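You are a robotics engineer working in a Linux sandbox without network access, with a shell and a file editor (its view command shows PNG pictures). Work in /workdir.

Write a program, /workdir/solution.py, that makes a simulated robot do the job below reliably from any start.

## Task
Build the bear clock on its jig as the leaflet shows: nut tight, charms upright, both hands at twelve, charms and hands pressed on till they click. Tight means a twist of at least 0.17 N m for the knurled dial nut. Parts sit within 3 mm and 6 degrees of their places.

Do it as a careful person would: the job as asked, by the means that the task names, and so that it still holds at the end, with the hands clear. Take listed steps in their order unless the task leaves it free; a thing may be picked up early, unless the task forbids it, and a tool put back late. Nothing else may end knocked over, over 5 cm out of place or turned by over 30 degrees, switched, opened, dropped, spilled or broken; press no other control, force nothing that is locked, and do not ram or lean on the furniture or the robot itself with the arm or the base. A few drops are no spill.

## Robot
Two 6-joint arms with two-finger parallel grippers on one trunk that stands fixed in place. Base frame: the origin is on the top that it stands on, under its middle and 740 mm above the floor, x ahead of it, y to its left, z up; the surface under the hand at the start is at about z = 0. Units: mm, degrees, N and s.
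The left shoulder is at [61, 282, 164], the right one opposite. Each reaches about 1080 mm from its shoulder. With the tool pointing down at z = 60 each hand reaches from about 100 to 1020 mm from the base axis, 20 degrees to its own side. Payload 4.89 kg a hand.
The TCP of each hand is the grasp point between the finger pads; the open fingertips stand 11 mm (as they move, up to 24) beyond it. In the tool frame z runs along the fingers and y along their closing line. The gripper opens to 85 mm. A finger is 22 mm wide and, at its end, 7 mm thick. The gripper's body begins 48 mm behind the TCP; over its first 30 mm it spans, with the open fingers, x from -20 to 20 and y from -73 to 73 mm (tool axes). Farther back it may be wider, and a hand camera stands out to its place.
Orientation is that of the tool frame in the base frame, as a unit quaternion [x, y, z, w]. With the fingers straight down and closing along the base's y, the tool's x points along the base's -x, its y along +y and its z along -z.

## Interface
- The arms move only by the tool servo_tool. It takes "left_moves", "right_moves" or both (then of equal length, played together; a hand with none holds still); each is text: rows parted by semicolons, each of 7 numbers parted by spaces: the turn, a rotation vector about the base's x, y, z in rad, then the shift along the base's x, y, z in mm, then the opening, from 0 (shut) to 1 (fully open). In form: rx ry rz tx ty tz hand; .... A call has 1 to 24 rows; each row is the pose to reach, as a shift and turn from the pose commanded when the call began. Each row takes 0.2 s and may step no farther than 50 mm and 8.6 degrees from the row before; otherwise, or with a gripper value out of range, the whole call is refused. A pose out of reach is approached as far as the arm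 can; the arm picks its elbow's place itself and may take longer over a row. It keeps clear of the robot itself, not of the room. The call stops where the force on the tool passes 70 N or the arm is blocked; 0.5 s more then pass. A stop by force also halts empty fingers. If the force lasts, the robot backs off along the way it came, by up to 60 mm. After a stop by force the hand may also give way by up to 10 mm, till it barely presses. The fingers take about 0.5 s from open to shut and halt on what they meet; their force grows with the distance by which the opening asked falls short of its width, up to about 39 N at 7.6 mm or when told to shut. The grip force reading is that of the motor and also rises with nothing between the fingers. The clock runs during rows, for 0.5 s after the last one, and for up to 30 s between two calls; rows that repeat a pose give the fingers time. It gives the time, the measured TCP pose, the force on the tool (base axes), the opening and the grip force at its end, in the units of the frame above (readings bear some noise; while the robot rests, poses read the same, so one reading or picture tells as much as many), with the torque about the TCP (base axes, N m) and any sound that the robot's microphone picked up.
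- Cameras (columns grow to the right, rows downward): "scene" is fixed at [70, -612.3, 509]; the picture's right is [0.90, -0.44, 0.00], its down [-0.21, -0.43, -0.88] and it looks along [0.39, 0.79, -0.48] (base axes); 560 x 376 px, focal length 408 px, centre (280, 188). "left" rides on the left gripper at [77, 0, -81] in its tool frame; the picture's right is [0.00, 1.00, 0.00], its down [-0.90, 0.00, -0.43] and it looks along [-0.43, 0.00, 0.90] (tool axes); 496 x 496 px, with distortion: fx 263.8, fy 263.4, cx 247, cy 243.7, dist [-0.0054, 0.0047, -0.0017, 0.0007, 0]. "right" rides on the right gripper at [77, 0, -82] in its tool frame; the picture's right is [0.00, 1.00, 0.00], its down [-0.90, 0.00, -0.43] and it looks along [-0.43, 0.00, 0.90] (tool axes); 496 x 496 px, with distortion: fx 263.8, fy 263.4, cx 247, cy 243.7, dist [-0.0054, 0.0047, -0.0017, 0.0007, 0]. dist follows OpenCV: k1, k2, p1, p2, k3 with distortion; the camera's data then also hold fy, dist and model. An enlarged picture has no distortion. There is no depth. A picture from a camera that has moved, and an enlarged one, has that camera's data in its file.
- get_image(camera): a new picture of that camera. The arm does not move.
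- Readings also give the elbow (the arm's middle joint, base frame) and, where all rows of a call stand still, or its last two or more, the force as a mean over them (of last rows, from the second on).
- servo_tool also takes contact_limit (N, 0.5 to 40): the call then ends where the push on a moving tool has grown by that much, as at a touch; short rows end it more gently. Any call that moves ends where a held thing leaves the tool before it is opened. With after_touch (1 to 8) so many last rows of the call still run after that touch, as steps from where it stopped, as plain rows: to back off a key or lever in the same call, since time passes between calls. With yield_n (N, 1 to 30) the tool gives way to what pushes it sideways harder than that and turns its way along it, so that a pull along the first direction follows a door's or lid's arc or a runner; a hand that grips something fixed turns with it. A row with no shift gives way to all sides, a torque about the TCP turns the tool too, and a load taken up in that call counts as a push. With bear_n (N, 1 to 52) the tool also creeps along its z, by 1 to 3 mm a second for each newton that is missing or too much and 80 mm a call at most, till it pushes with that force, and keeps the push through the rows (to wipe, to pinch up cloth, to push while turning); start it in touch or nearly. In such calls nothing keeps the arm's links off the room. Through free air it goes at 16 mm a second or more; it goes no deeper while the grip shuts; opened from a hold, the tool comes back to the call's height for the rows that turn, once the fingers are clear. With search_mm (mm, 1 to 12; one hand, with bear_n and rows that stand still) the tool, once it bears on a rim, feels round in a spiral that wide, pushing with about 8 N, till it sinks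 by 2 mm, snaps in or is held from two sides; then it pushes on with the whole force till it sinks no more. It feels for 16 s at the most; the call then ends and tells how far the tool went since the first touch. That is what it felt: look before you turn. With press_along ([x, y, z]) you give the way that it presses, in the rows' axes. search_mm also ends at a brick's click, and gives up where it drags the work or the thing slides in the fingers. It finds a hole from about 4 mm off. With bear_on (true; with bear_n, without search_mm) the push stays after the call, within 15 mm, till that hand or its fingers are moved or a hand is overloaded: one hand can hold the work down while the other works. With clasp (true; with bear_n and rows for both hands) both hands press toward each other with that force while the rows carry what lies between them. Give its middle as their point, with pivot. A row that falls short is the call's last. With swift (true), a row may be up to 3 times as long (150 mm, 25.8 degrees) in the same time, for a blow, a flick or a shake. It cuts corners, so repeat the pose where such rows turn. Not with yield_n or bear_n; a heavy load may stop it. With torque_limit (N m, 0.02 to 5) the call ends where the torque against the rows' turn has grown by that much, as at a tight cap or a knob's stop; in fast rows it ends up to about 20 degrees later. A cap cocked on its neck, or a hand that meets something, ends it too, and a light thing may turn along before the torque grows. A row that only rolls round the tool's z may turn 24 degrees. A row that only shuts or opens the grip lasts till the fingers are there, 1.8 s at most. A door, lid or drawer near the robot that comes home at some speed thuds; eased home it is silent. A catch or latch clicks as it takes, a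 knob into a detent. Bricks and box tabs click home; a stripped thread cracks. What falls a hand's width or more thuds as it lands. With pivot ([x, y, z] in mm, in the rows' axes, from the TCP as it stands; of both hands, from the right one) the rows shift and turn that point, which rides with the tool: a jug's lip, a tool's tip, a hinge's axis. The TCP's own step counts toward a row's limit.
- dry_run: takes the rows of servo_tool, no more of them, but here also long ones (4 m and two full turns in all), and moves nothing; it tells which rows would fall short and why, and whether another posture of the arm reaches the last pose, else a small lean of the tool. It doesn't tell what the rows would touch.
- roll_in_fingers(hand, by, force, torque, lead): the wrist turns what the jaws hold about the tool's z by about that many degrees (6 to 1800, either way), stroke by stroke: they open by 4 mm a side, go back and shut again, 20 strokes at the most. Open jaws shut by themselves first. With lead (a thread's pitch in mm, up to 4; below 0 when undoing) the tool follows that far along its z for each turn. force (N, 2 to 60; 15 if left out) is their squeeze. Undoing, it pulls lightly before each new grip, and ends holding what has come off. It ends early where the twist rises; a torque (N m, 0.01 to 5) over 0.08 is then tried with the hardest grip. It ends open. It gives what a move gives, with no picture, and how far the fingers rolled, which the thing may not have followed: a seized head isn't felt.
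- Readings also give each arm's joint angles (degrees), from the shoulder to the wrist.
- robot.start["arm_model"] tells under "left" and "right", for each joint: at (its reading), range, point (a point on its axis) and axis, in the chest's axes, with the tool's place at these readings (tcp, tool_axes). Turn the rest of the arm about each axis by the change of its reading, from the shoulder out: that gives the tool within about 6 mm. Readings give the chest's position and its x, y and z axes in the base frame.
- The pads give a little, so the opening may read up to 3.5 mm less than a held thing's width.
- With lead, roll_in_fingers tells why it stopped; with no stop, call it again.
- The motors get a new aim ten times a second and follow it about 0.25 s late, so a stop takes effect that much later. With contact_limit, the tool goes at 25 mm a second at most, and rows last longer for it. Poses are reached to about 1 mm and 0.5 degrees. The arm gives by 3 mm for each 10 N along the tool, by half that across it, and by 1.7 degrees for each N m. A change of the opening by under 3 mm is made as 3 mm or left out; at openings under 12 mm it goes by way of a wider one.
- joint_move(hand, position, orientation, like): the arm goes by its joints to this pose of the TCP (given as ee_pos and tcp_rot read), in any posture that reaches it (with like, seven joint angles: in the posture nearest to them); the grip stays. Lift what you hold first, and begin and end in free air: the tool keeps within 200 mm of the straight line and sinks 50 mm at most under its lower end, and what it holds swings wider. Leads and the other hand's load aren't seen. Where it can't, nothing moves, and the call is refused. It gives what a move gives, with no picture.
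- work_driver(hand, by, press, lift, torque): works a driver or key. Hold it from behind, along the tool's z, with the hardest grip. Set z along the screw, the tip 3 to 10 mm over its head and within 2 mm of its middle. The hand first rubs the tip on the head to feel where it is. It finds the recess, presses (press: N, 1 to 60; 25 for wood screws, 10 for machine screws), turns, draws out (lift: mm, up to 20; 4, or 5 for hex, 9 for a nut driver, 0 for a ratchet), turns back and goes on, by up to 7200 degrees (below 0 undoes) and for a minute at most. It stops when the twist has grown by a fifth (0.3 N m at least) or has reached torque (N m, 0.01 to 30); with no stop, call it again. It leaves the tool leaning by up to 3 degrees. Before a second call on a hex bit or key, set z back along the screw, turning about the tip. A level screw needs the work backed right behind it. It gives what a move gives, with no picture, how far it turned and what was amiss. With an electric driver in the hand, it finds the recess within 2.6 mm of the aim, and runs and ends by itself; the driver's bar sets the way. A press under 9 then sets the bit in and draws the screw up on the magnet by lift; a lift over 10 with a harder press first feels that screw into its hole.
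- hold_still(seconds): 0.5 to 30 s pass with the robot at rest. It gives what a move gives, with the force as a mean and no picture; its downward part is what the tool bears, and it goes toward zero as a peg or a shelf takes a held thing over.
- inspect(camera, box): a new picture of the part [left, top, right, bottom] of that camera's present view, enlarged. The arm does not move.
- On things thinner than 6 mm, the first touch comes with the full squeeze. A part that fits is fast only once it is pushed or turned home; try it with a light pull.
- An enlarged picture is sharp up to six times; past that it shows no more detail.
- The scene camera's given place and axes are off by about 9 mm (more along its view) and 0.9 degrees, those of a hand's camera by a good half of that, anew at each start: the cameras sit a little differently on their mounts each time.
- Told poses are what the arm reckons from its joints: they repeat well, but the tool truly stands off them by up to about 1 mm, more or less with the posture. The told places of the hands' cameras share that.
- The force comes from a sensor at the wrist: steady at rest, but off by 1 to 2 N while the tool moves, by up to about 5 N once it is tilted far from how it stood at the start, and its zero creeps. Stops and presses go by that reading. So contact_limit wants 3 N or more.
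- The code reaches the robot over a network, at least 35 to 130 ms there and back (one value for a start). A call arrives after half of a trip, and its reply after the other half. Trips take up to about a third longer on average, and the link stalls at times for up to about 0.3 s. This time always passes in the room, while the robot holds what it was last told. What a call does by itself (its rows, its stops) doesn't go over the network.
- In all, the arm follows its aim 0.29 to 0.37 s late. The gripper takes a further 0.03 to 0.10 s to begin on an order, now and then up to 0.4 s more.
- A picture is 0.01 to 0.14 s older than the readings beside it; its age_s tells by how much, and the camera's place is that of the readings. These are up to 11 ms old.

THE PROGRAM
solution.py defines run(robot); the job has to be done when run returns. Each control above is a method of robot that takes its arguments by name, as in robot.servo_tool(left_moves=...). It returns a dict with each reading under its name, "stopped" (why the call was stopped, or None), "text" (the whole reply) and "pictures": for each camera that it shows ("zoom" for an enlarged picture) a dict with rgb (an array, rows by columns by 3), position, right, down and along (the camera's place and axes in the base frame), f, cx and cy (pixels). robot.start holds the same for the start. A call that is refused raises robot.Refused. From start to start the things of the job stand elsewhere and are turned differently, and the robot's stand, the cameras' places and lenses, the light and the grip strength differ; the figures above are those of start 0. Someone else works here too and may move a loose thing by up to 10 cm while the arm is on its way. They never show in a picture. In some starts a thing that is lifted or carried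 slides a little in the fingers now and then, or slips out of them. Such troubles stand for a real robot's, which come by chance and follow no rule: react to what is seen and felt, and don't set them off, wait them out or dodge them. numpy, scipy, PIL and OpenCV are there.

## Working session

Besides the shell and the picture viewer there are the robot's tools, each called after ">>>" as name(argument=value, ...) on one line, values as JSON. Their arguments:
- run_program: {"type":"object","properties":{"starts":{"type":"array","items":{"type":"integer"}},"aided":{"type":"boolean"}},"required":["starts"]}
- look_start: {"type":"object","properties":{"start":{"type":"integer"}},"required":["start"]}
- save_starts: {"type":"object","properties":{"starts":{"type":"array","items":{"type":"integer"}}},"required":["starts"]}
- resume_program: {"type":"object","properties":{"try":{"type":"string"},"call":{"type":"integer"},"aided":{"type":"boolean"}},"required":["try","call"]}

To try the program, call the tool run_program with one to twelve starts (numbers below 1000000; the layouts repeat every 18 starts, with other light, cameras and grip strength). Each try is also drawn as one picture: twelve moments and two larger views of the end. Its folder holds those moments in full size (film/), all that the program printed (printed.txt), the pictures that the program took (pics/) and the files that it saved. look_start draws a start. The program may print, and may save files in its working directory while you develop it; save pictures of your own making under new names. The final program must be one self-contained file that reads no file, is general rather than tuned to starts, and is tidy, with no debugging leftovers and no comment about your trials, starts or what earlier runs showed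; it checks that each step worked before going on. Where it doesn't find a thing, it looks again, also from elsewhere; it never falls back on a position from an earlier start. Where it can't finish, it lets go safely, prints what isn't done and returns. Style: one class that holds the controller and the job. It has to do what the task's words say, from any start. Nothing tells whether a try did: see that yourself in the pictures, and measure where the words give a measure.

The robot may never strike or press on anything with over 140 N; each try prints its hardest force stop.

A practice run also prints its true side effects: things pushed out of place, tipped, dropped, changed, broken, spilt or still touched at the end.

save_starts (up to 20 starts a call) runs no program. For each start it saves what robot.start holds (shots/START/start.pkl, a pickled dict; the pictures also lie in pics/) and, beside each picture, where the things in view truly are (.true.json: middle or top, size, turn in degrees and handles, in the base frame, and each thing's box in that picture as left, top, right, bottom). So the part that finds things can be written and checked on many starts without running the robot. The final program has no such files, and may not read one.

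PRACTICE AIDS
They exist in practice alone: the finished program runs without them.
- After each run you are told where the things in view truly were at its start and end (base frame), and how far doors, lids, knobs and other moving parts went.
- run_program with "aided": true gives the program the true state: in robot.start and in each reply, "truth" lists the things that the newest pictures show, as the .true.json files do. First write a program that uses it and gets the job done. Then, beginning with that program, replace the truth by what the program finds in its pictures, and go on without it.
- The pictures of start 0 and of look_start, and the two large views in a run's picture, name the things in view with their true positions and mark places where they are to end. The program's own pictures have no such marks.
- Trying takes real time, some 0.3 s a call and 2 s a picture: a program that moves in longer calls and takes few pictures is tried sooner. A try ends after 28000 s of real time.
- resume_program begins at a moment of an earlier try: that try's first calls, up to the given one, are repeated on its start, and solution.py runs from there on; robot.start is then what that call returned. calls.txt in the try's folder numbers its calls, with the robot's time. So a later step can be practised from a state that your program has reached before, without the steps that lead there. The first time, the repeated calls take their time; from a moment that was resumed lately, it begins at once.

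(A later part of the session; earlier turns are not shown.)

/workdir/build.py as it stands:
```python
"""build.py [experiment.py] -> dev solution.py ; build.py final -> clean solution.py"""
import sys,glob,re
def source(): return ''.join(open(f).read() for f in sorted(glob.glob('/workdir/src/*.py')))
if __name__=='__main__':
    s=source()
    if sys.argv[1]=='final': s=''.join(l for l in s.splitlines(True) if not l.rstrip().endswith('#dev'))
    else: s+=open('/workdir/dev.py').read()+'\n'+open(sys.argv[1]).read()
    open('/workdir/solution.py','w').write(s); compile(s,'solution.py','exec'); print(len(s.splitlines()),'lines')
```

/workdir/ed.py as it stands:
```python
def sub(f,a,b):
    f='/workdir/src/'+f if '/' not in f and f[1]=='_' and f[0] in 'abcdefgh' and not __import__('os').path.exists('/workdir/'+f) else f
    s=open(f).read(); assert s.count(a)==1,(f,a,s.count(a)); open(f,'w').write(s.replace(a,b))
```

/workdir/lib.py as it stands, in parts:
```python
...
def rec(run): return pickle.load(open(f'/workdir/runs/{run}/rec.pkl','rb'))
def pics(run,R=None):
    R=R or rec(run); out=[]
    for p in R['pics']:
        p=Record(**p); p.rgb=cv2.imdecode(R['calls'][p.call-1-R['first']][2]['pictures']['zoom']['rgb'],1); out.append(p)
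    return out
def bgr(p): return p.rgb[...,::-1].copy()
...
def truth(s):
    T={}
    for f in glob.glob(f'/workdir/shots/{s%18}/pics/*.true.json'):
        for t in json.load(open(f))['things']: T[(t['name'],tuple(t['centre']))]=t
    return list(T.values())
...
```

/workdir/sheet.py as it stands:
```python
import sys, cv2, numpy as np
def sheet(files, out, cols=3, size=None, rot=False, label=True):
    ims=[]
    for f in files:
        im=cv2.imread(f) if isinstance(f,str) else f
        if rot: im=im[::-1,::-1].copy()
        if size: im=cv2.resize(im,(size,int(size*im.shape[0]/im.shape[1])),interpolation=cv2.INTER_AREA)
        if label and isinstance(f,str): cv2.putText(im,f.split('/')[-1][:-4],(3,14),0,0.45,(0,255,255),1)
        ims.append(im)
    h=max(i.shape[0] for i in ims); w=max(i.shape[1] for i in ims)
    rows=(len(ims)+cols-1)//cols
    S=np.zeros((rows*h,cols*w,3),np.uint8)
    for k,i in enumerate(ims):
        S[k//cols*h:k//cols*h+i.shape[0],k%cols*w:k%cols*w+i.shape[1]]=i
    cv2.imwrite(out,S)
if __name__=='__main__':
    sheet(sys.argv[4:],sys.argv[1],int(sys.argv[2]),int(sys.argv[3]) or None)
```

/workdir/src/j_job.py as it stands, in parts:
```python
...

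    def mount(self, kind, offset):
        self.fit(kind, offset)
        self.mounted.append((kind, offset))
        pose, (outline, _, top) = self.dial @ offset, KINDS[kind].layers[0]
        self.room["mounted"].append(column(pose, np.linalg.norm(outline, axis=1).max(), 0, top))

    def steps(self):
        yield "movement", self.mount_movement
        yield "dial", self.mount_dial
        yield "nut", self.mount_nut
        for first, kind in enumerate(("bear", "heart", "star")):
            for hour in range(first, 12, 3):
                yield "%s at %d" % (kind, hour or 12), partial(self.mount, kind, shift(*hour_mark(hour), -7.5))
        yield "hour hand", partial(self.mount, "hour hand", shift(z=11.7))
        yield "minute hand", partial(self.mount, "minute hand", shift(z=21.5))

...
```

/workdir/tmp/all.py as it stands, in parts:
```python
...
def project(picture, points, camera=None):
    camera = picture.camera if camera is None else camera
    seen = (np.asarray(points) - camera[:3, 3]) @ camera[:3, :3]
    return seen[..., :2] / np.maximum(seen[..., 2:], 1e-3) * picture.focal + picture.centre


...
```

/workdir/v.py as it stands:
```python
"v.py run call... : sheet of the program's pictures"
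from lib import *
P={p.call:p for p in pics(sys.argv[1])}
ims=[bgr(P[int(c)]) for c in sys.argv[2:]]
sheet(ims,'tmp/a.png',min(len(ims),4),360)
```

>>> run_program(starts=[0,1,5,6,7,12])

```text
start 0: the program ran to its end; ended at 478 s after 204 calls; force stops 0; side effects: none; picture: runs/021_start0/film.png
truly, at the start (base frame, mm): clock movement middle [503.0, 72.0, 27.0], turned -174.0 degrees; bear dial middle [260.0, 584.0, 65.0], turned -55.0 degrees; knurled dial nut middle [498.0, -43.0, 5.0], turned 157.0 degrees; pegged bear middle [317.0, 94.0, 10.0], turned 116.0 degrees; pegged bear middle [265.0, 8.0, 16.0], turned -95.0 degrees; pegged bear middle [255.0, -47.0, 16.0], turned -107.0 degrees; pegged bear middle [245.0, -102.0, 16.0], turned -94.0 degrees; pegged heart middle [173.0, -59.0, 9.0], turned -31.0 degrees; pegged heart middle [546.0, 238.0, 9.0], turned 2.0 degrees; pegged heart middle [508.0, 159.0, 9.0], turned 92.0 degrees; pegged heart middle [140.0, 166.0, 9.0], turned -167.0 degrees; pegged star middle [274.0, -219.0, 9.0], turned -91.0 degrees; pegged star middle [436.0, 261.0, 9.0], turned 62.0 degrees; pegged star middle [178.0, 59.0, 9.0], turned 38.0 degrees; pegged star middle [324.0, -203.0, 9.0], turned -162.0 degrees; hour hand middle [641.0, -63.0, 5.0], turned -159.0 degrees
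truly, at the end (base frame, mm): clock movement middle [316.0, 260.0, 73.0], turned -89.0 degrees; bear dial middle [308.0, 260.0, 67.0], turned -89.0 degrees; knurled dial nut middle [305.0, 260.0, 76.0], turned 42.0 degrees; pegged bear middle [317.0, 94.0, 10.0], turned 116.0 degrees; pegged bear middle [265.0, 8.0, 16.0], turned -95.0 degrees; pegged bear middle [255.0, -47.0, 16.0], turned -107.0 degrees; pegged bear middle [245.0, -102.0, 16.0], turned -94.0 degrees; pegged heart middle [173.0, -59.0, 9.0], turned -31.0 degrees; pegged heart middle [546.0, 238.0, 9.0], turned 2.0 degrees; pegged heart middle [508.0, 159.0, 9.0], turned 92.0 degrees; pegged heart middle [140.0, 166.0, 9.0], turned -167.0 degrees; pegged star middle [274.0, -219.0, 9.0], turned -91.0 degrees; pegged star middle [436.0, 261.0, 9.0], turned 62.0 degrees; pegged star middle [178.0, 59.0, 9.0], turned 38.0 degrees; pegged star middle [324.0, -203.0, 9.0], turned -162.0 degrees; hour hand middle [641.0, -63.0, 5.0], turned -159.0 degrees
Traceback (most recent call last):
  File "solution.py", line 1709, in run
    try: experiment(r)
         ~~~~~~~~~~^^^
  File "solution.py", line 1721, in experiment
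    try: b.build()
         ~~~~~~~^^
  File "solution.py", line 1666, in build
    for name, step in self.steps():
                      ~~~~~~~~~~^^
  File "solution.py", line 1659, in steps
    yield "%s at %d" % (kind, hour or 12), partial(self.mount, kind, shift(*hour_mark(hour), -7.5))
                                           ~~~~~~~^^^^^^^^^^^^^^^^^^^^^^^^^^^^^^^^^^^^^^^^^^^^^^^^^
TypeError: the first argument must be callable

cpu 17 s

start 1: the program ran to its end; ended at 428 s after 182 calls; force stops 0; side effects: none; picture: runs/021_start1/film.png
truly, at the start (base frame, mm): clock movement middle [576.0, -38.0, 27.0], turned -69.0 degrees; bear dial middle [269.0, 533.0, 65.0], turned -85.0 degrees; knurled dial nut middle [460.0, 188.0, 5.0], turned 64.0 degrees; pegged bear middle [298.0, 128.0, 9.0], turned -156.0 degrees; pegged bear middle [230.0, 13.0, 16.0], turned -85.0 degrees; pegged bear middle [230.0, -43.0, 16.0], turned -97.0 degrees; pegged bear middle [230.0, -99.0, 16.0], turned -84.0 degrees; pegged heart middle [552.0, 273.0, 9.0], turned -31.0 degrees; pegged heart middle [75.0, 112.0, 9.0], turned 131.0 degrees; pegged heart middle [159.0, -27.0, 9.0], turned -61.0 degrees; pegged heart middle [118.0, 27.0, 9.0], turned 173.0 degrees; pegged star middle [292.0, -186.0, 9.0], turned 87.0 degrees; pegged star middle [340.0, -213.0, 9.0], turned 97.0 degrees; pegged star middle [488.0, 270.0, 9.0], turned -9.0 degrees; pegged star middle [427.0, 135.0, 9.0], turned -115.0 degrees; hour hand middle [476.0, 27.0, 5.0], turned 43.0 degrees
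truly, at the end (base frame, mm): clock movement middle [316.0, 260.0, 73.0], turned -90.0 degrees; bear dial middle [308.0, 260.0, 67.0], turned -88.0 degrees; knurled dial nut middle [305.0, 260.0, 76.0], turned -41.0 degrees; pegged bear middle [298.0, 128.0, 9.0], turned -156.0 degrees; pegged bear middle [230.0, 13.0, 16.0], turned -85.0 degrees; pegged bear middle [230.0, -43.0, 16.0], turned -97.0 degrees; pegged bear middle [230.0, -99.0, 16.0], turned -84.0 degrees; pegged heart middle [552.0, 273.0, 9.0], turned -31.0 degrees; pegged heart middle [75.0, 112.0, 9.0], turned 131.0 degrees; pegged heart middle [159.0, -27.0, 9.0], turned -61.0 degrees; pegged heart middle [118.0, 27.0, 9.0], turned 173.0 degrees; pegged star middle [292.0, -186.0, 9.0], turned 87.0 degrees; pegged star middle [340.0, -213.0, 9.0], turned 97.0 degrees; pegged star middle [488.0, 270.0, 9.0], turned -9.0 degrees; pegged star middle [427.0, 135.0, 9.0], turned -115.0 degrees; hour hand middle [476.0, 27.0, 5.0], turned 43.0 degrees
Traceback (most recent call last):
  File "solution.py", line 1709, in run
    try: experiment(r)
         ~~~~~~~~~~^^^
  File "solution.py", line 1721, in experiment
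    try: b.build()
         ~~~~~~~^^
  File "solution.py", line 1666, in build
    for name, step in self.steps():
                      ~~~~~~~~~~^^
  File "solution.py", line 1659, in steps
    yield "%s at %d" % (kind, hour or 12), partial(self.mount, kind, shift(*hour_mark(hour), -7.5))
                                           ~~~~~~~^^^^^^^^^^^^^^^^^^^^^^^^^^^^^^^^^^^^^^^^^^^^^^^^^
TypeError: the first argument must be callable

cpu 14 s

start 5: the program ran to its end; ended at 428 s after 171 calls; force stops 0; side effects: none; picture: runs/021_start5/film.png
truly, at the start (base frame, mm): clock movement middle [476.0, 118.0, 27.0], turned 98.0 degrees; bear dial middle [382.0, 505.0, 65.0], turned -89.0 degrees; knurled dial nut middle [399.0, 107.0, 5.0], turned 174.0 degrees; pegged bear middle [180.0, 7.0, 16.0], turned -97.0 degrees; pegged bear middle [101.0, -66.0, 9.0], turned 74.0 degrees; pegged heart middle [381.0, 250.0, 8.0], turned 22.0 degrees; pegged heart middle [406.0, 190.0, 9.0], turned -177.0 degrees; pegged heart middle [374.0, 60.0, 9.0], turned -3.0 degrees; pegged star middle [227.0, 490.0, 9.0], turned 73.0 degrees; pegged star middle [396.0, 369.0, 9.0], turned 11.0 degrees; pegged star middle [74.0, -121.0, 9.0], turned -153.0 degrees; pegged star middle [59.0, 232.0, 9.0], turned -22.0 degrees; hour hand middle [378.0, -22.0, 5.0], turned -81.0 degrees; minute hand middle [547.0, -61.0, 6.0], turned -142.0 degrees; wooden block middle [384.0, 505.0, 30.0], turned -89.0 degrees; thumb nut middle [385.0, -230.0, 7.0], turned -90.0 degrees
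truly, at the end (base frame, mm): clock movement middle [266.0, 310.0, 73.0], turned -89.0 degrees; bear dial middle [258.0, 310.0, 67.0], turned -87.0 degrees; knurled dial nut middle [255.0, 310.0, 76.0], turned 74.0 degrees; pegged bear middle [141.0, 95.0, 9.0], turned 94.0 degrees; pegged bear middle [180.0, 7.0, 16.0], turned -97.0 degrees; pegged bear middle [101.0, -66.0, 9.0], turned 74.0 degrees; pegged heart middle [274.0, -150.0, 9.0], turned 94.0 degrees; pegged heart middle [381.0, 250.0, 8.0], turned 22.0 degrees; pegged heart middle [406.0, 190.0, 9.0], turned -177.0 degrees; pegged heart middle [374.0, 60.0, 9.0], turned -3.0 degrees; pegged star middle [396.0, 369.0, 9.0], turned 11.0 degrees; pegged star middle [74.0, -121.0, 9.0], turned -153.0 degrees; pegged star middle [59.0, 232.0, 9.0], turned -22.0 degrees; hour hand middle [378.0, -22.0, 5.0], turned -81.0 degrees; minute hand middle [547.0, -61.0, 6.0], turned -142.0 degrees; wooden block middle [384.0, 505.0, 30.0], turned -89.0 degrees
Traceback (most recent call last):
  File "solution.py", line 1709, in run
    try: experiment(r)
         ~~~~~~~~~~^^^
  File "solution.py", line 1721, in experiment
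    try: b.build()
         ~~~~~~~^^
  File "solution.py", line 1666, in build
    for name, step in self.steps():
                      ~~~~~~~~~~^^
  File "solution.py", line 1659, in steps
    yield "%s at %d" % (kind, hour or 12), partial(self.mount, kind, shift(*hour_mark(hour), -7.5))
                                           ~~~~~~~^^^^^^^^^^^^^^^^^^^^^^^^^^^^^^^^^^^^^^^^^^^^^^^^^
TypeError: the first argument must be callable

cpu 17 s

start 6: the program ran to its end; ended at 451 s after 188 calls; force stops 0; side effects: none; picture: runs/021_start6/film.png
truly, at the start (base frame, mm): clock movement middle [449.0, 711.0, 27.0], turned -132.0 degrees; bear dial middle [320.0, 1053.0, 65.0], turned -80.0 degrees; knurled dial nut middle [425.0, 622.0, 5.0], turned -57.0 degrees; pegged bear middle [156.0, 676.0, 9.0], turned 30.0 degrees; pegged bear middle [89.0, 581.0, 9.0], turned -19.0 degrees; pegged bear middle [141.0, 509.0, 10.0], turned -149.0 degrees; pegged bear middle [193.0, 404.0, 9.0], turned -73.0 degrees; pegged heart middle [534.0, 485.0, 9.0], turned -2.0 degrees; pegged heart middle [414.0, 525.0, 9.0], turned 158.0 degrees; pegged heart middle [481.0, 439.0, 9.0], turned 150.0 degrees; pegged heart middle [281.0, 337.0, 9.0], turned -79.0 degrees; pegged star middle [432.0, 834.0, 9.0], turned -108.0 degrees; pegged star middle [429.0, 341.0, 9.0], turned -53.0 degrees; pegged star middle [354.0, 561.0, 9.0], turned -65.0 degrees; pegged star middle [368.0, 656.0, 9.0], turned 94.0 degrees; hour hand middle [507.0, 527.0, 5.0], turned -77.0 degrees
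truly, at the end (base frame, mm): clock movement middle [266.0, 810.0, 73.0], turned -89.0 degrees; bear dial middle [259.0, 810.0, 67.0], turned -88.0 degrees; knurled dial nut middle [255.0, 810.0, 76.0], turned -169.0 degrees; pegged bear middle [156.0, 676.0, 9.0], turned 30.0 degrees; pegged bear middle [89.0, 581.0, 9.0], turned -19.0 degrees; pegged bear middle [141.0, 509.0, 10.0], turned -149.0 degrees; pegged bear middle [193.0, 404.0, 9.0], turned -73.0 degrees; pegged heart middle [534.0, 485.0, 9.0], turned -2.0 degrees; pegged heart middle [414.0, 525.0, 9.0], turned 158.0 degrees; pegged heart middle [481.0, 439.0, 9.0], turned 150.0 degrees; pegged heart middle [281.0, 337.0, 9.0], turned -79.0 degrees; pegged star middle [432.0, 834.0, 9.0], turned -108.0 degrees; pegged star middle [354.0, 561.0, 9.0], turned -65.0 degrees; pegged star middle [368.0, 656.0, 9.0], turned 94.0 degrees; hour hand middle [507.0, 527.0, 5.0], turned -77.0 degrees; minute hand middle [412.0, 454.0, 6.0], turned 177.0 degrees
Traceback (most recent call last):
  File "solution.py", line 1709, in run
    try: experiment(r)
         ~~~~~~~~~~^^^
  File "solution.py", line 1721, in experiment
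    try: b.build()
         ~~~~~~~^^
  File "solution.py", line 1666, in build
    for name, step in self.steps():
                      ~~~~~~~~~~^^
  File "solution.py", line 1659, in steps
    yield "%s at %d" % (kind, hour or 12), partial(self.mount, kind, shift(*hour_mark(hour), -7.5))
                                           ~~~~~~~^^^^^^^^^^^^^^^^^^^^^^^^^^^^^^^^^^^^^^^^^^^^^^^^^
TypeError: the first argument must be callable

cpu 15 s

start 7: the program ran to its end; ended at 431 s after 183 calls; force stops 0; side effects: none; picture: runs/021_start7/film.png
truly, at the start (base frame, mm): clock movement middle [270.0, 241.0, 27.0], turned -91.0 degrees; bear dial middle [149.0, 1027.0, 65.0], turned -65.0 degrees; knurled dial nut middle [411.0, 532.0, 5.0], turned 64.0 degrees; pegged bear middle [83.0, 670.0, 9.0], turned -35.0 degrees; pegged bear middle [180.0, 407.0, 16.0], turned -97.0 degrees; pegged bear middle [180.0, 351.0, 16.0], turned -84.0 degrees; pegged heart middle [169.0, 275.0, 9.0], turned 20.0 degrees; pegged heart middle [487.0, 475.0, 9.0], turned -86.0 degrees; pegged star middle [351.0, 545.0, 9.0], turned -159.0 degrees; pegged star middle [433.0, 622.0, 9.0], turned -102.0 degrees; minute hand middle [499.0, 330.0, 6.0], turned 132.0 degrees; leaflet middle [649.0, -160.0, 133.0], turned -90.0 degrees; wooden block middle [150.0, 1028.0, 30.0], turned -65.0 degrees; crank middle [363.0, -341.0, 10.0], turned 0.0 degrees
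truly, at the end (base frame, mm): clock movement middle [266.0, 710.0, 73.0], turned -91.0 degrees; bear dial middle [258.0, 710.0, 67.0], turned -90.0 degrees; knurled dial nut middle [255.0, 710.0, 76.0], turned -54.0 degrees; pegged bear middle [83.0, 670.0, 9.0], turned -35.0 degrees; pegged bear middle [180.0, 463.0, 16.0], turned -85.0 degrees; pegged bear middle [180.0, 407.0, 16.0], turned -97.0 degrees; pegged bear middle [180.0, 351.0, 16.0], turned -84.0 degrees; pegged heart middle [169.0, 275.0, 9.0], turned 20.0 degrees; pegged heart middle [487.0, 475.0, 9.0], turned -86.0 degrees; pegged star middle [351.0, 545.0, 9.0], turned -159.0 degrees; pegged star middle [438.0, 679.0, 9.0], turned 80.0 degrees; pegged star middle [433.0, 622.0, 9.0], turned -102.0 degrees; minute hand middle [499.0, 330.0, 6.0], turned 132.0 degrees; drying board middle [235.0, 435.0, 7.0], turned -90.0 degrees; leaflet middle [602.0, 775.0, 133.0], turned -90.0 degrees; wooden block middle [150.0, 1028.0, 30.0], turned -65.0 degrees
Traceback (most recent call last):
  File "solution.py", line 1709, in run
    try: experiment(r)
         ~~~~~~~~~~^^^
  File "solution.py", line 1721, in experiment
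    try: b.build()
         ~~~~~~~^^
  File "solution.py", line 1666, in build
    for name, step in self.steps():
                      ~~~~~~~~~~^^
  File "solution.py", line 1659, in steps
    yield "%s at %d" % (kind, hour or 12), partial(self.mount, kind, shift(*hour_mark(hour), -7.5))
                                           ~~~~~~~^^^^^^^^^^^^^^^^^^^^^^^^^^^^^^^^^^^^^^^^^^^^^^^^^
TypeError: the first argument must be callable

cpu 15 s

start 12: the program ran to its end; ended at 446 s after 186 calls; force stops 0; side effects: none; picture: runs/021_start12/film.png
truly, at the start (base frame, mm): clock movement middle [488.0, 357.0, 27.0], turned -62.0 degrees; bear dial middle [313.0, 624.0, 65.0], turned -59.0 degrees; knurled dial nut middle [519.0, 176.0, 5.0], turned -1.0 degrees; pegged bear middle [84.0, 201.0, 9.0], turned 77.0 degrees; pegged bear middle [230.0, 113.0, 16.0], turned -85.0 degrees; pegged bear middle [191.0, 10.0, 10.0], turned 103.0 degrees; pegged bear middle [230.0, -77.0, 9.0], turned -86.0 degrees; pegged heart middle [398.0, 92.0, 9.0], turned -59.0 degrees; pegged heart middle [442.0, 274.0, 9.0], turned 52.0 degrees; pegged heart middle [242.0, 227.0, 9.0], turned -68.0 degrees; pegged heart middle [53.0, 92.0, 9.0], turned -176.0 degrees; pegged star middle [116.0, 264.0, 9.0], turned 85.0 degrees; pegged star middle [490.0, 76.0, 9.0], turned -35.0 degrees; pegged star middle [445.0, 160.0, 9.0], turned 175.0 degrees; pegged star middle [165.0, 73.0, 9.0], turned -142.0 degrees; hour hand middle [424.0, 28.0, 5.0], turned -89.0 degrees
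truly, at the end (base frame, mm): clock movement middle [316.0, 360.0, 73.0], turned -90.0 degrees; bear dial middle [308.0, 360.0, 67.0], turned -89.0 degrees; knurled dial nut middle [305.0, 360.0, 76.0], turned -125.0 degrees; pegged bear middle [84.0, 201.0, 9.0], turned 77.0 degrees; pegged bear middle [230.0, 113.0, 16.0], turned -85.0 degrees; pegged bear middle [191.0, 10.0, 10.0], turned 103.0 degrees; pegged bear middle [230.0, -77.0, 9.0], turned -86.0 degrees; pegged heart middle [398.0, 92.0, 9.0], turned -59.0 degrees; pegged heart middle [442.0, 274.0, 9.0], turned 52.0 degrees; pegged heart middle [242.0, 227.0, 9.0], turned -68.0 degrees; pegged heart middle [53.0, 92.0, 9.0], turned -176.0 degrees; pegged star middle [116.0, 264.0, 9.0], turned 85.0 degrees; pegged star middle [490.0, 76.0, 9.0], turned -35.0 degrees; pegged star middle [445.0, 160.0, 9.0], turned 175.0 degrees; pegged star middle [165.0, 73.0, 9.0], turned -142.0 degrees; hour hand middle [424.0, 28.0, 5.0], turned -89.0 degrees
Traceback (most recent call last):
  File "solution.py", line 1709, in run
    try: experiment(r)
         ~~~~~~~~~~^^^
  File "solution.py", line 1721, in experiment
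    try: b.build()
         ~~~~~~~^^
  File "solution.py", line 1666, in build
    for name, step in self.steps():
                      ~~~~~~~~~~^^
  File "solution.py", line 1659, in steps
    yield "%s at %d" % (kind, hour or 12), partial(self.mount, kind, shift(*hour_mark(hour), -7.5))
                                           ~~~~~~~^^^^^^^^^^^^^^^^^^^^^^^^^^^^^^^^^^^^^^^^^^^^^^^^^
TypeError: the first argument must be callable

cpu 16 s
```

```bash
cd /workdir && python3 - <<'E'
from ed import sub
sub('src/j_job.py','def mount(self, kind, offset)','def mount_part(self, kind, offset)')
sub('src/j_job.py','partial(self.mount, kind,','partial(self.mount_part, kind,')
sub('src/j_job.py','partial(self.mount, "hour hand"','partial(self.mount_part, "hour hand"')
sub('src/j_job.py','partial(self.mount, "minute hand"','partial(self.mount_part, "minute hand"')
E
cut -c1-190 runs/021_start5/log.txt; for s in 0 1 6 7 12; do echo S$s; grep -E "block|rack|leaflet|calibrated|seated|spindle|[A-Z]{4}|dial again" runs/021_start$s/log.txt | cut -c1-130; done
```

```text
   4    7.9 jig 0.99
  19   29.7 calibrated left 0.69 (255.1 308.5 0.0 yaw 90.0 tilt 0.0) [-5.44  2.04 -2.88]
  39   63.7 leaflet 0.6 (572.0 308.0 0.0 yaw -90.0 tilt 0.0)
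  39   63.7 dial [np.float64(1.68), np.float64(0.91), 0.0] (379.1 503.4 69.0 yaw -89.2 tilt 0.1)
  39   63.7 block 0.0 (0.0 0.0 0.0 yaw 0.0 tilt 0.0)
  39   63.7 rack 1.07 (234.6 33.3 0.0 yaw 90.0 tilt 0.0)
  55   99.4 calibrated right 0.71 (254.9 308.7 0.0 yaw -90.0 tilt 0.0) [0.62 1.84 4.77]
  55   99.4 ===== movement
  61  108.9 examined movement [471.48 115.67  10.37] 2 0.74 ('(486.8 118.4 -0.3 yaw 98.3 tilt 0.0)', np.float64(-0.3))
  61  108.9 grip right True cost 0.52 dir -90 pitch 0.0 own 0.0
  65  114.5 standoff 0.69 (486.7 118.7 -0.0 yaw 98.8 tilt 0.0) [-0.19  0.32 -0.  ]
  67  117.7 down [-0.45 -0.71  0.48] False
  68  119.7 shut 56.0 56.0
  73  129.3 held 0.63 0.63 [-1.03  0.74  0.23] [-0.   -0.01  0.43]
  74  129.3 base 0.67 (255.1 309.5 0.0 yaw -90.0 tilt 0.0)
  77  135.7 pushed 7 [0.13 0.41 0.53] [] False
  81  139.8 base 0.66 (255.1 309.6 -0.0 yaw -90.1 tilt 0.1)
  82  139.8 seated movement 0.64 (-0.1 -0.1 0.4 yaw 0.8 tilt 0.0)
  82  139.8 ===== dial
  90  158.0 spindle 0.67 (-0.5 0.1 0.6 yaw 0.2 tilt 0.0)
  96  165.9 dial again 0.99 (379.3 503.6 69.7 yaw -89.2 tilt 0.0)
  96  165.9 dial grips 3
 100  171.9 dial standoff 0.99 (380.1 503.9 69.9 yaw -89.2 tilt 0.0)
 102  175.0 down [-0.31 -0.55  0.36] False
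 103  177.1 shut 53.6 53.6
 106  181.7 dial held 0.89 (379.6 502.7 132.4 yaw -89.1 tilt 8.1) (0.4 -0.5 -17.7 yaw 0.2 tilt 8.1)
 109  186.6 dial held 0.97 (255.6 309.3 140.7 yaw -90.0 tilt 0.3) (-0.2 0.3 -0.5 yaw -0.1 tilt 0.4)
 112  189.4 dial held 0.95 (254.4 309.3 119.3 yaw -89.6 tilt 0.1) (0.4 -0.2 -0.1 yaw 0.1 tilt 0.1)
 120  201.7 dial held 0.91 (255.9 309.0 71.7 yaw -89.9 tilt 0.2) (-0.2 -0.1 -0.4 yaw 0.1 tilt 0.1)
 128  212.2 dial again 0.99 (255.1 308.6 71.7 yaw -89.9 tilt 0.1)
 131  215.8 ===== nut
 137  226.0 examined nut [401.77 105.05  10.82] 2 0.66 ('(399.0 105.8 1.0 yaw -13.5 tilt 0.0)', np.float64(1.0))
 137  226.0 grip left True cost 6.05 dir -15 pitch 0.0 own 3.4
 141  232.1 standoff 0.73 (399.8 105.8 0.0 yaw -11.6 tilt 0.0) [0.84 0.04 0.  ]
 143  235.2 down [ 0.4  -0.1  -0.28] False
 144  236.6 shut 24.4 24.61
 148  242.5 held 0.89 0.89 [ 0.01  0.34 -1.34] [ 0.   -0.   -0.73]
 149  242.5 base 1.0 (256.0 308.2 71.8 yaw -90.0 tilt 0.0)
 152  249.9 pushed 7 [-0.3   0.18  0.56] [] False
 156  254.1 base 0.99 (256.3 308.4 71.9 yaw -90.0 tilt 0.1)
 157  254.1 seated nut 0.73 (0.0 0.2 0.7 yaw 1.4 tilt 0.0)
 164  313.0 rolled [256.2 308.6 100.5] 720.0 None
 165  363.1 rolled [256.  308.5  99.9] 720.0 None
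 166  413.0 rolled [255.4 308.8  98.9] 720.0 None
 167  425.0 rolled [255.4 309.1  98.9] 9.0 the twist at the wrist rose to the torque asked for
 170  427.7 base 1.0 (255.9 308.1 71.7 yaw -87.3 tilt 0.1)
 171  427.7 seated nut 0.73 (-0.0 0.1 0.1 yaw -0.3 tilt 0.0)
S0
  20   32.5 calibrated left 0.67 (305.8 259.9 0.0 yaw 0.1 tilt 0.0) [-3.69  0.65  0.97]
  38   55.6 leaflet 0.75 (608.0 284.0 0.0 yaw -90.0 tilt 0.0)
  38   55.6 block 0.0 (0.0 0.0 0.0 yaw 0.0 tilt 0.0)
  38   55.6 rack 1.21 (315.1 -28.7 0.0 yaw 80.1 tilt 0.0)
  54   89.5 calibrated right 0.68 (305.7 259.8 0.0 yaw -90.0 tilt 0.0) [0.99 0.49 8.65]
  83  131.7 seated movement 0.64 (-0.6 0.2 -1.2 yaw -0.4 tilt 0.0)
  92  151.0 spindle 0.57 (0.1 0.0 0.8 yaw -0.1 tilt 0.0)
  98  161.3 dial again 0.7 (258.3 581.7 70.3 yaw -54.8 tilt 0.1)
 112  182.9 dial again 0.72 (258.6 581.1 70.0 yaw -54.9 tilt 0.2)
 126  206.1 dial again 0.7 (261.7 581.4 70.3 yaw -54.7 tilt 0.2)
 150  243.4 WIGGLE 1.0
 161  260.4 dial again 0.69 (305.0 259.3 72.2 yaw -89.7 tilt 0.1)
 190  303.9 seated nut 0.65 (-0.0 0.1 0.0 yaw -0.5 tilt 0.0)
 204  477.9 seated nut 0.66 (-0.1 -0.0 -0.2 yaw 28.1 tilt 0.0)
S1
  20   31.3 calibrated left 0.7 (305.8 260.0 0.0 yaw -0.0 tilt 0.0) [-3.44  1.55 15.46]
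  38   55.2 leaflet 0.7 (612.0 228.0 0.0 yaw -90.0 tilt 0.0)
  38   55.2 block 0.0 (0.0 0.0 0.0 yaw 0.0 tilt 0.0)
  38   55.2 rack 1.32 (285.9 -14.8 0.0 yaw 90.1 tilt 0.0)
  54   87.6 calibrated right 0.65 (305.6 259.0 0.0 yaw -90.0 tilt 0.0) [2.89 3.73 0.22]
  91  134.0 seated movement 0.61 (0.2 0.1 -0.8 yaw 0.1 tilt 0.0)
  99  151.6 spindle 0.65 (1.2 0.1 0.7 yaw 0.1 tilt 0.0)
 105  160.9 dial again 0.87 (266.8 532.6 69.9 yaw -85.2 tilt 0.1)
 136  206.1 dial again 0.84 (305.6 259.2 72.0 yaw -89.6 tilt 0.1)
 168  252.6 seated nut 0.73 (-0.1 0.2 -0.3 yaw 1.6 tilt 0.0)
 182  427.3 seated nut 0.7 (-0.1 0.0 -0.1 yaw 1.3 tilt 0.0)
S6
  19   28.1 calibrated left 0.67 (254.3 811.0 0.0 yaw 0.2 tilt 0.0) [-5.26 -2.4   1.43]
  37   51.5 leaflet 0.68 (536.0 876.0 0.0 yaw -96.0 tilt 0.0)
  37   51.5 block 0.0 (0.0 0.0 0.0 yaw 0.0 tilt 0.0)
  37   51.5 rack 1.15 (233.9 536.1 0.0 yaw 90.0 tilt 0.0)
  55   90.7 calibrated right 0.48 (234.2 534.2 0.0 yaw 90.1 tilt 0.0) [-1.08 -2.93  0.17]
  98  154.7 seated movement 0.6 (-0.3 0.2 -0.6 yaw -0.2 tilt 0.0)
 104  164.8 spindle 0.63 (-0.2 -0.7 0.2 yaw 0.4 tilt 0.0)
 110  174.2 dial again 0.8 (315.2 1053.0 70.4 yaw -79.7 tilt 0.1)
 135  212.2 WIGGLE 1.0
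 146  230.0 dial again 0.7 (253.3 812.0 72.3 yaw -89.6 tilt 0.0)
 174  268.7 seated nut 0.68 (-0.0 -0.0 0.7 yaw -0.5 tilt 0.0)
 188  450.6 seated nut 0.63 (-0.0 -0.0 0.1 yaw 24.6 tilt 0.0)
S7
  20   31.9 calibrated left 0.67 (255.1 709.8 0.0 yaw -0.2 tilt 0.0) [5.18 0.28 6.04]
  38   55.0 leaflet 0.65 (508.0 776.0 0.0 yaw -90.0 tilt 0.0)
  38   55.0 block 0.0 (0.0 0.0 0.0 yaw 0.0 tilt 0.0)
  38   55.0 rack 0.95 (235.1 435.3 0.0 yaw 89.9 tilt 0.0)
  56   91.7 calibrated right 0.56 (235.5 434.3 0.0 yaw 90.1 tilt 0.0) [ 0.35  2.02 -1.41]
  94  149.7 SEARCHED [-0.17 -0.21 -0.17] []
  99  153.6 seated movement 0.63 (0.1 0.3 -1.1 yaw -0.3 tilt 0.0)
 105  162.3 spindle 0.67 (-0.4 -0.0 0.3 yaw -0.3 tilt 0.0)
 111  170.9 dial again 0.76 (146.1 1025.6 69.7 yaw -65.4 tilt 0.2)
 142  218.4 dial again 0.73 (254.0 709.3 72.2 yaw -90.1 tilt 0.2)
 170  257.3 seated nut 0.63 (-0.1 0.2 0.1 yaw -0.3 tilt 0.0)
 183  431.0 seated nut 0.65 (-0.0 -0.1 -0.4 yaw -2.0 tilt 0.0)
S12
  19   28.6 calibrated left 0.67 (303.8 358.5 0.0 yaw 0.1 tilt 0.0) [-4.98  2.68 -3.41]
  37   53.3 leaflet 0.72 (592.0 284.0 0.0 yaw -82.0 tilt 0.0)
  37   53.3 block 0.0 (0.0 0.0 0.0 yaw 0.0 tilt 0.0)
  37   53.3 rack 1.16 (283.6 84.0 0.0 yaw 90.1 tilt 0.0)
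  54   90.1 calibrated right 0.65 (304.2 359.2 0.0 yaw -90.2 tilt 0.0) [-2.97 -0.31 -2.81]
  97  149.1 seated movement 0.6 (0.2 -0.0 -0.7 yaw 0.4 tilt 0.0)
 103  160.0 spindle 0.62 (0.4 0.5 0.4 yaw 1.0 tilt 0.0)
 109  168.8 dial again 0.82 (310.4 621.5 70.2 yaw -59.2 tilt 0.2)
 133  204.2 WIGGLE 1.0
 144  221.8 dial again 0.81 (304.3 358.1 72.4 yaw -89.3 tilt 0.3)
 176  267.5 seated nut 0.69 (-0.1 0.1 0.2 yaw 3.4 tilt 0.0)
 186  445.4 seated nut 0.59 (0.1 0.1 -0.1 yaw 0.5 tilt 0.0)
```

```bash
cd /workdir && sed -n '/===== dial/,/===== nut/p' runs/021_start0/log.txt | cut -c1-150;  sed -n '/===== movement/,/===== dial/p' runs/021_start7/log.txt | cut -c1-170; for s in 0 1 6 7 12; do grep rolled runs/021_start$s/log.txt | cut -c1-70| tail -2; done; python3 v.py 021_start0 102 116 130 131 2>&1 | tail -1; python3 - <<'E'
from lib import *
print([(p.call,p.tag) for p in pics('021_start0') if 95<p.call<165])
E
```

```text
  83  131.7 ===== dial
  92  151.0 spindle 0.57 (0.1 0.0 0.8 yaw -0.1 tilt 0.0)
  98  161.3 dial again 0.7 (258.3 581.7 70.3 yaw -54.8 tilt 0.1)
  98  161.3 dial grips 3
 102  168.2 dial standoff 0.98 (257.9 582.5 69.4 yaw -54.9 tilt 0.1)
 104  171.5 down [-0.07 -0.2  -0.11] False
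 105  173.1 shut 53.6 53.6
 112  182.9 dial again 0.72 (258.6 581.1 70.0 yaw -54.9 tilt 0.2)
 112  182.9 dial grips 3
 116  190.3 dial standoff 0.98 (258.2 582.2 69.3 yaw -54.9 tilt 0.1)
 118  193.6 down [-0.04  0.22 -0.44] False
 119  195.6 shut 53.6 53.6
 126  206.1 dial again 0.7 (261.7 581.4 70.3 yaw -54.7 tilt 0.2)
 126  206.1 dial grips 3
 130  213.5 dial standoff 0.99 (261.6 582.1 69.4 yaw -54.7 tilt 0.1)
 132  216.8 down [-0.45  0.29  0.09] False
 133  218.1 shut 53.6 53.6
 136  222.6 dial held 0.99 (261.3 582.2 136.5 yaw -54.3 tilt 6.2) (-0.1 -0.9 -12.5 yaw 0.5 tilt 5.7)
 139  229.1 dial held 0.99 (305.3 260.7 141.1 yaw -90.2 tilt 0.2) (-0.4 0.2 -1.2 yaw 0.0 tilt 0.5)
 142  231.8 dial held 0.96 (306.4 259.9 119.0 yaw -90.2 tilt 0.3) (0.1 -0.0 -0.2 yaw -0.0 tilt 0.2)
 150  243.4 dial held 0.96 (306.8 260.5 77.2 yaw -90.1 tilt 2.6) (0.3 -0.0 4.2 yaw 0.2 tilt 2.1)
 150  243.4 WIGGLE 1.0
 153  249.5 dial held 0.99 (305.1 259.3 73.8 yaw -89.6 tilt 1.2) (0.3 -0.1 3.5 yaw 0.1 tilt 1.7)
 161  260.4 dial again 0.69 (305.0 259.3 72.2 yaw -89.7 tilt 0.1)
 164  264.6 ===== nut
  56   91.7 ===== movement
  62   99.8 examined movement [269.25 240.23  10.46] 2 0.79 ('(260.2 240.6 0.6 yaw -91.4 tilt 0.0)', np.float64(0.6))
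  62   99.8 grip left True cost 3.39 dir 90 pitch 0.0 own 0.0
  68  115.2 standoff 0.56 (259.8 241.3 -0.0 yaw -91.9 tilt 0.0) [-0.43  0.71 -0.  ]
  70  118.4 down [ 0.29  0.19 -0.62] False
  71  120.4 shut 56.1 56.0
  75  126.7 held 0.64 0.64 [-0.32 -0.03 -0.55] [-0.   -0.   -0.72]
  76  126.7 base 0.6 (255.4 709.7 -0.0 yaw -90.3 tilt 0.0)
  82  134.8 pushed 7 [ 0.03 -0.35  5.94] [] False
  86  138.3 held 0.63 0.63 [0.56 0.2  0.18] [-0.    0.   -0.04]
  87  138.3 base 0.58 (255.4 709.8 0.0 yaw -90.2 tilt 0.0)
  93  146.6 pushed 7 [-0.17  0.09  5.83] [] False
  94  149.7 SEARCHED [-0.17 -0.21 -0.17] []
  98  153.6 base 0.61 (255.5 709.7 0.1 yaw -90.2 tilt 0.0)
  99  153.6 seated movement 0.63 (0.1 0.3 -1.1 yaw -0.3 tilt 0.0)
  99  153.6 ===== dial
 199  462.9 rolled [305.6 259.9 101.5] 720.0 None
 200  475.3 rolled [305.3 260.1 101.4] 8.0 the twist at the wrist rose
 177  410.7 rolled [304.8 259.5 100.5] 720.0 None
 178  424.7 rolled [304.9 258.8 100.4] 30.0 the twist at the wrist ros
 183  427.2 rolled [255.3 810.1  99.6] 720.0 None
 184  448.0 rolled [255.3 810.4  99.2] 8.0 the twist at the wrist rose
 178  368.5 rolled [255.  709.5  98.7] 720.0 None
 179  428.4 rolled [254.8 710.3  96.9] 691.0 the twist at the wrist ro
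 181  421.1 rolled [304.2 359.6  98.6] 720.0 None
 182  442.8 rolled [304.4 359.2  98.4] 14.0 the twist at the wrist ros
KeyError: 131
[(98, 'dial'), (102, 'dial'), (109, 'dial'), (112, 'dial'), (116, 'dial'), (123, 'dial'), (126, 'dial'), (130, 'dial'), (136, 'dial'), (139, 'dial'), (142, 'dial'), (150, 'dial'), (153, 'dial'), (158, 'dial'), (161, 'dial'), (164, 'dial')]
```

```bash
cd /workdir && python3 - <<'E'
from lib import *
R=rec('021_start0')
for n in (105,106,107,108,119,120,121,133,134):
    c=R['calls'][n-1]; r=c[2]
    print(n,c[0],r.get('clock'),r.get('left_ee_pos'),r.get('left_gripper_width'),r.get('left_grip_force'),r.get('left_ft_force'),r.get('stopped'),r.get('heard'))
E
cat runs/021_start0/printed.txt | tail -3; ls runs/021_start0
```

```text
105 servo_tool 173.1 [371.9, 570.2, 73.5] 53.6 38.4 [-0.6, -0.4, 3.4] None None
106 servo_tool 174.8 [372.0, 570.1, 116.3] 0.0 28.5 [-0.4, 0.0, -0.2] stopped in row 7 (left hand): the held thing left the tool; the commanded pose is now the measured one None
107 servo_tool 177.6 [233.5, 543.9, 382.5] 0.0 28.4 [-0.6, -0.4, 0.4] None None
108 hold_still 178.7 [233.5, 543.9, 382.4] 0.0 28.7 [-0.9, -0.2, 0.3] None None
119 servo_tool 195.6 [372.1, 570.2, 73.1] 53.6 39.0 [-1.0, -0.6, 3.1] None None
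120 servo_tool 198.0 [372.4, 570.1, 143.2] 0.0 25.5 [-0.5, -0.1, 0.4] stopped in row 10 (left hand): the held thing left the tool; the commanded pose is now the measured one None
121 servo_tool 200.8 [233.9, 542.7, 382.3] 0.0 25.5 [-0.5, -0.2, 0.4] None None
133 servo_tool 218.1 [375.0, 570.8, 73.7] 53.6 38.9 [-0.5, 0.4, 0.1] None None
134 servo_tool 221.5 [375.8, 570.6, 153.4] 53.6 39.1 [-0.5, 0.0, -2.0] None None
TypeError: the first argument must be callable

cpu 17 s
bench.pkl
calls.txt
film
film.png
log.txt
pics
printed.txt
rec.pkl
solution.py
state_164.pkl
state_54.pkl
state_83.pkl
```

```bash
cd /workdir && ls runs | tr '\n' ' '; echo; python3 - <<'E'
from lib import *
for s in range(18):
    T=truth(s)
    print(s,[(t['name'][:6],[round(v) for v in t['centre']],t.get('turn_deg',t.get('turn'))) for t in T if t['name'] in('bear dial','wooden block') or 'jig' in t['name']])
print(T[0].keys())
E
grep -h -E " dial | block " runs/01[89]_start{21,26,39,44,3,8}/log.txt 2>/dev/null | cut -c1-150
```

```text
002_start1 003_start12 004_start12 005_start12 006_start12 007_start12 007_start3 007_start6 007_start8 007_start9 008_start12 009_start12 010_start12 011_start12 012_start12 013_start12 014_start12 015_start12 016_start0 016_start1 016_start11 016_start14 016_start15 016_start17 016_start2 016_start3 016_start5 016_start6 016_start7 016_start8 017_start1 018_start18 018_start19 018_start21 018_start22 018_start24 018_start25 018_start26 018_start27 018_start28 018_start31 018_start34 018_start35 019_start36 019_start39 019_start40 019_start43 019_start44 019_start49 019_start53 020_start12 020_start5 021_start0 021_start1 021_start12 021_start5 021_start6 021_start7 
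0 [('bear d', [260, 584, 65], None)]
1 [('bear d', [269, 533, 65], None)]
2 [('bear d', [340, 636, 65], None)]
3 [('bear d', [496, 447, 5], None)]
4 [('bear d', [232, 639, 65], None)]
5 [('bear d', [382, 505, 65], None), ('wooden', [384, 505, 30], None)]
6 [('bear d', [320, 1053, 65], None)]
7 [('bear d', [149, 1027, 65], None), ('wooden', [150, 1028, 30], None)]
8 [('bear d', [277, 615, 46], None)]
9 [('bear d', [246, 606, 65], None)]
10 [('bear d', [350, 692, 65], None)]
11 [('bear d', [391, 641, 65], None)]
12 [('bear d', [313, 624, 65], None)]
13 [('bear d', [304, 652, 65], None)]
14 [('bear d', [268, 540, 65], None)]
15 [('bear d', [212, 562, 65], None)]
16 [('bear d', [404, 558, 65], None)]
17 [('bear d', [306, 594, 65], None)]
dict_keys(['name', 'centre', 'size', 'yaw', 'tilt', 'foot_top_z', 'box'])
  27   45.4 dial [0.0, np.float64(1.42), np.float64(1.54)] (498.9 450.9 10.5 yaw 141.1 tilt 0.3)
  27   45.4 block 0.0 (0.0 0.0 0.0 yaw 0.0 tilt 0.0)
  26   45.5 dial [np.float64(1.63), np.float64(1.63), 0.0] (275.3 615.5 51.3 yaw -83.7 tilt 19.9)
  26   45.5 block 0.77 (190.0 546.2 0.0 yaw 16.0 tilt 0.0)
  27   44.1 dial [0.0, np.float64(1.53), np.float64(1.58)] (498.9 449.8 10.2 yaw 140.9 tilt 0.3)
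  27   44.1 block 1.32 (224.1 430.5 0.0 yaw -2.1 tilt 0.0)
  27   44.4 dial [np.float64(1.49), np.float64(1.47), 0.0] (274.0 613.6 50.2 yaw -83.6 tilt 19.7)
  27   44.4 block 0.76 (187.7 545.6 0.0 yaw 15.3 tilt 0.0)
```

>>> look_start(start=8)

```text
clock: 0.0
left_ee_pos: [466.6, 448.9, 262.9]
left_tcp_rot: [0.0, 1.0, 0.0, 0.0]
left_ft_force: [0.0, 0.0, 0.0]
left_torque: [0.0, 0.0, 0.0]
left_gripper_width: 85.0
left_grip_force: 0.0
left_joint angles: [-23.3, -13.7, 0.0, 114.3, 100.6, 90.0, -23.3]
left_elbow: [-30.2, 374.1, 577.1]
right_ee_pos: [474.0, -28.9, 368.2]
right_tcp_rot: [0.001, 1.0, 0.0, 0.0]
right_ft_force: [0.0, 0.0, 0.0]
right_torque: [0.0, 0.0, 0.0]
right_gripper_width: 85.0
right_grip_force: 0.0
right_joint angles: [29.8, 8.5, 0.0, 77.8, 86.3, 90.0, 29.8]
right_elbow: [111.0, -383.1, 584.2]
chest position: [-0.1, -0.1, 163.9]
chest axes: [[1.0, -0.0004, 0.0], [0.0004, 1.0, 0.0], [0.0, 0.0, 1.0]]
pictures: runs/022_start8/pics/000_scene.png, runs/022_start8/pics/000_right.png, runs/022_start8/pics/000_left.png
```

```bash
cd /workdir && python3 - <<'E'
from lib import *
ims=[]
for run,tg in (('019_start44',(240,590,40)),('019_start39',(330,440,20))):
    P=pics(run)[:14]
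    d=[(np.linalg.norm(project(p,np.array(tg,float))-248)+ (0 if p.focal<700 else 500),i) for i,p in enumerate(P)]
    for _,i in sorted(d)[:2]: ims.append(bgr(P[i]))
sheet(ims,'tmp/a.png',4,400)
E
```

```text
(no output)
```

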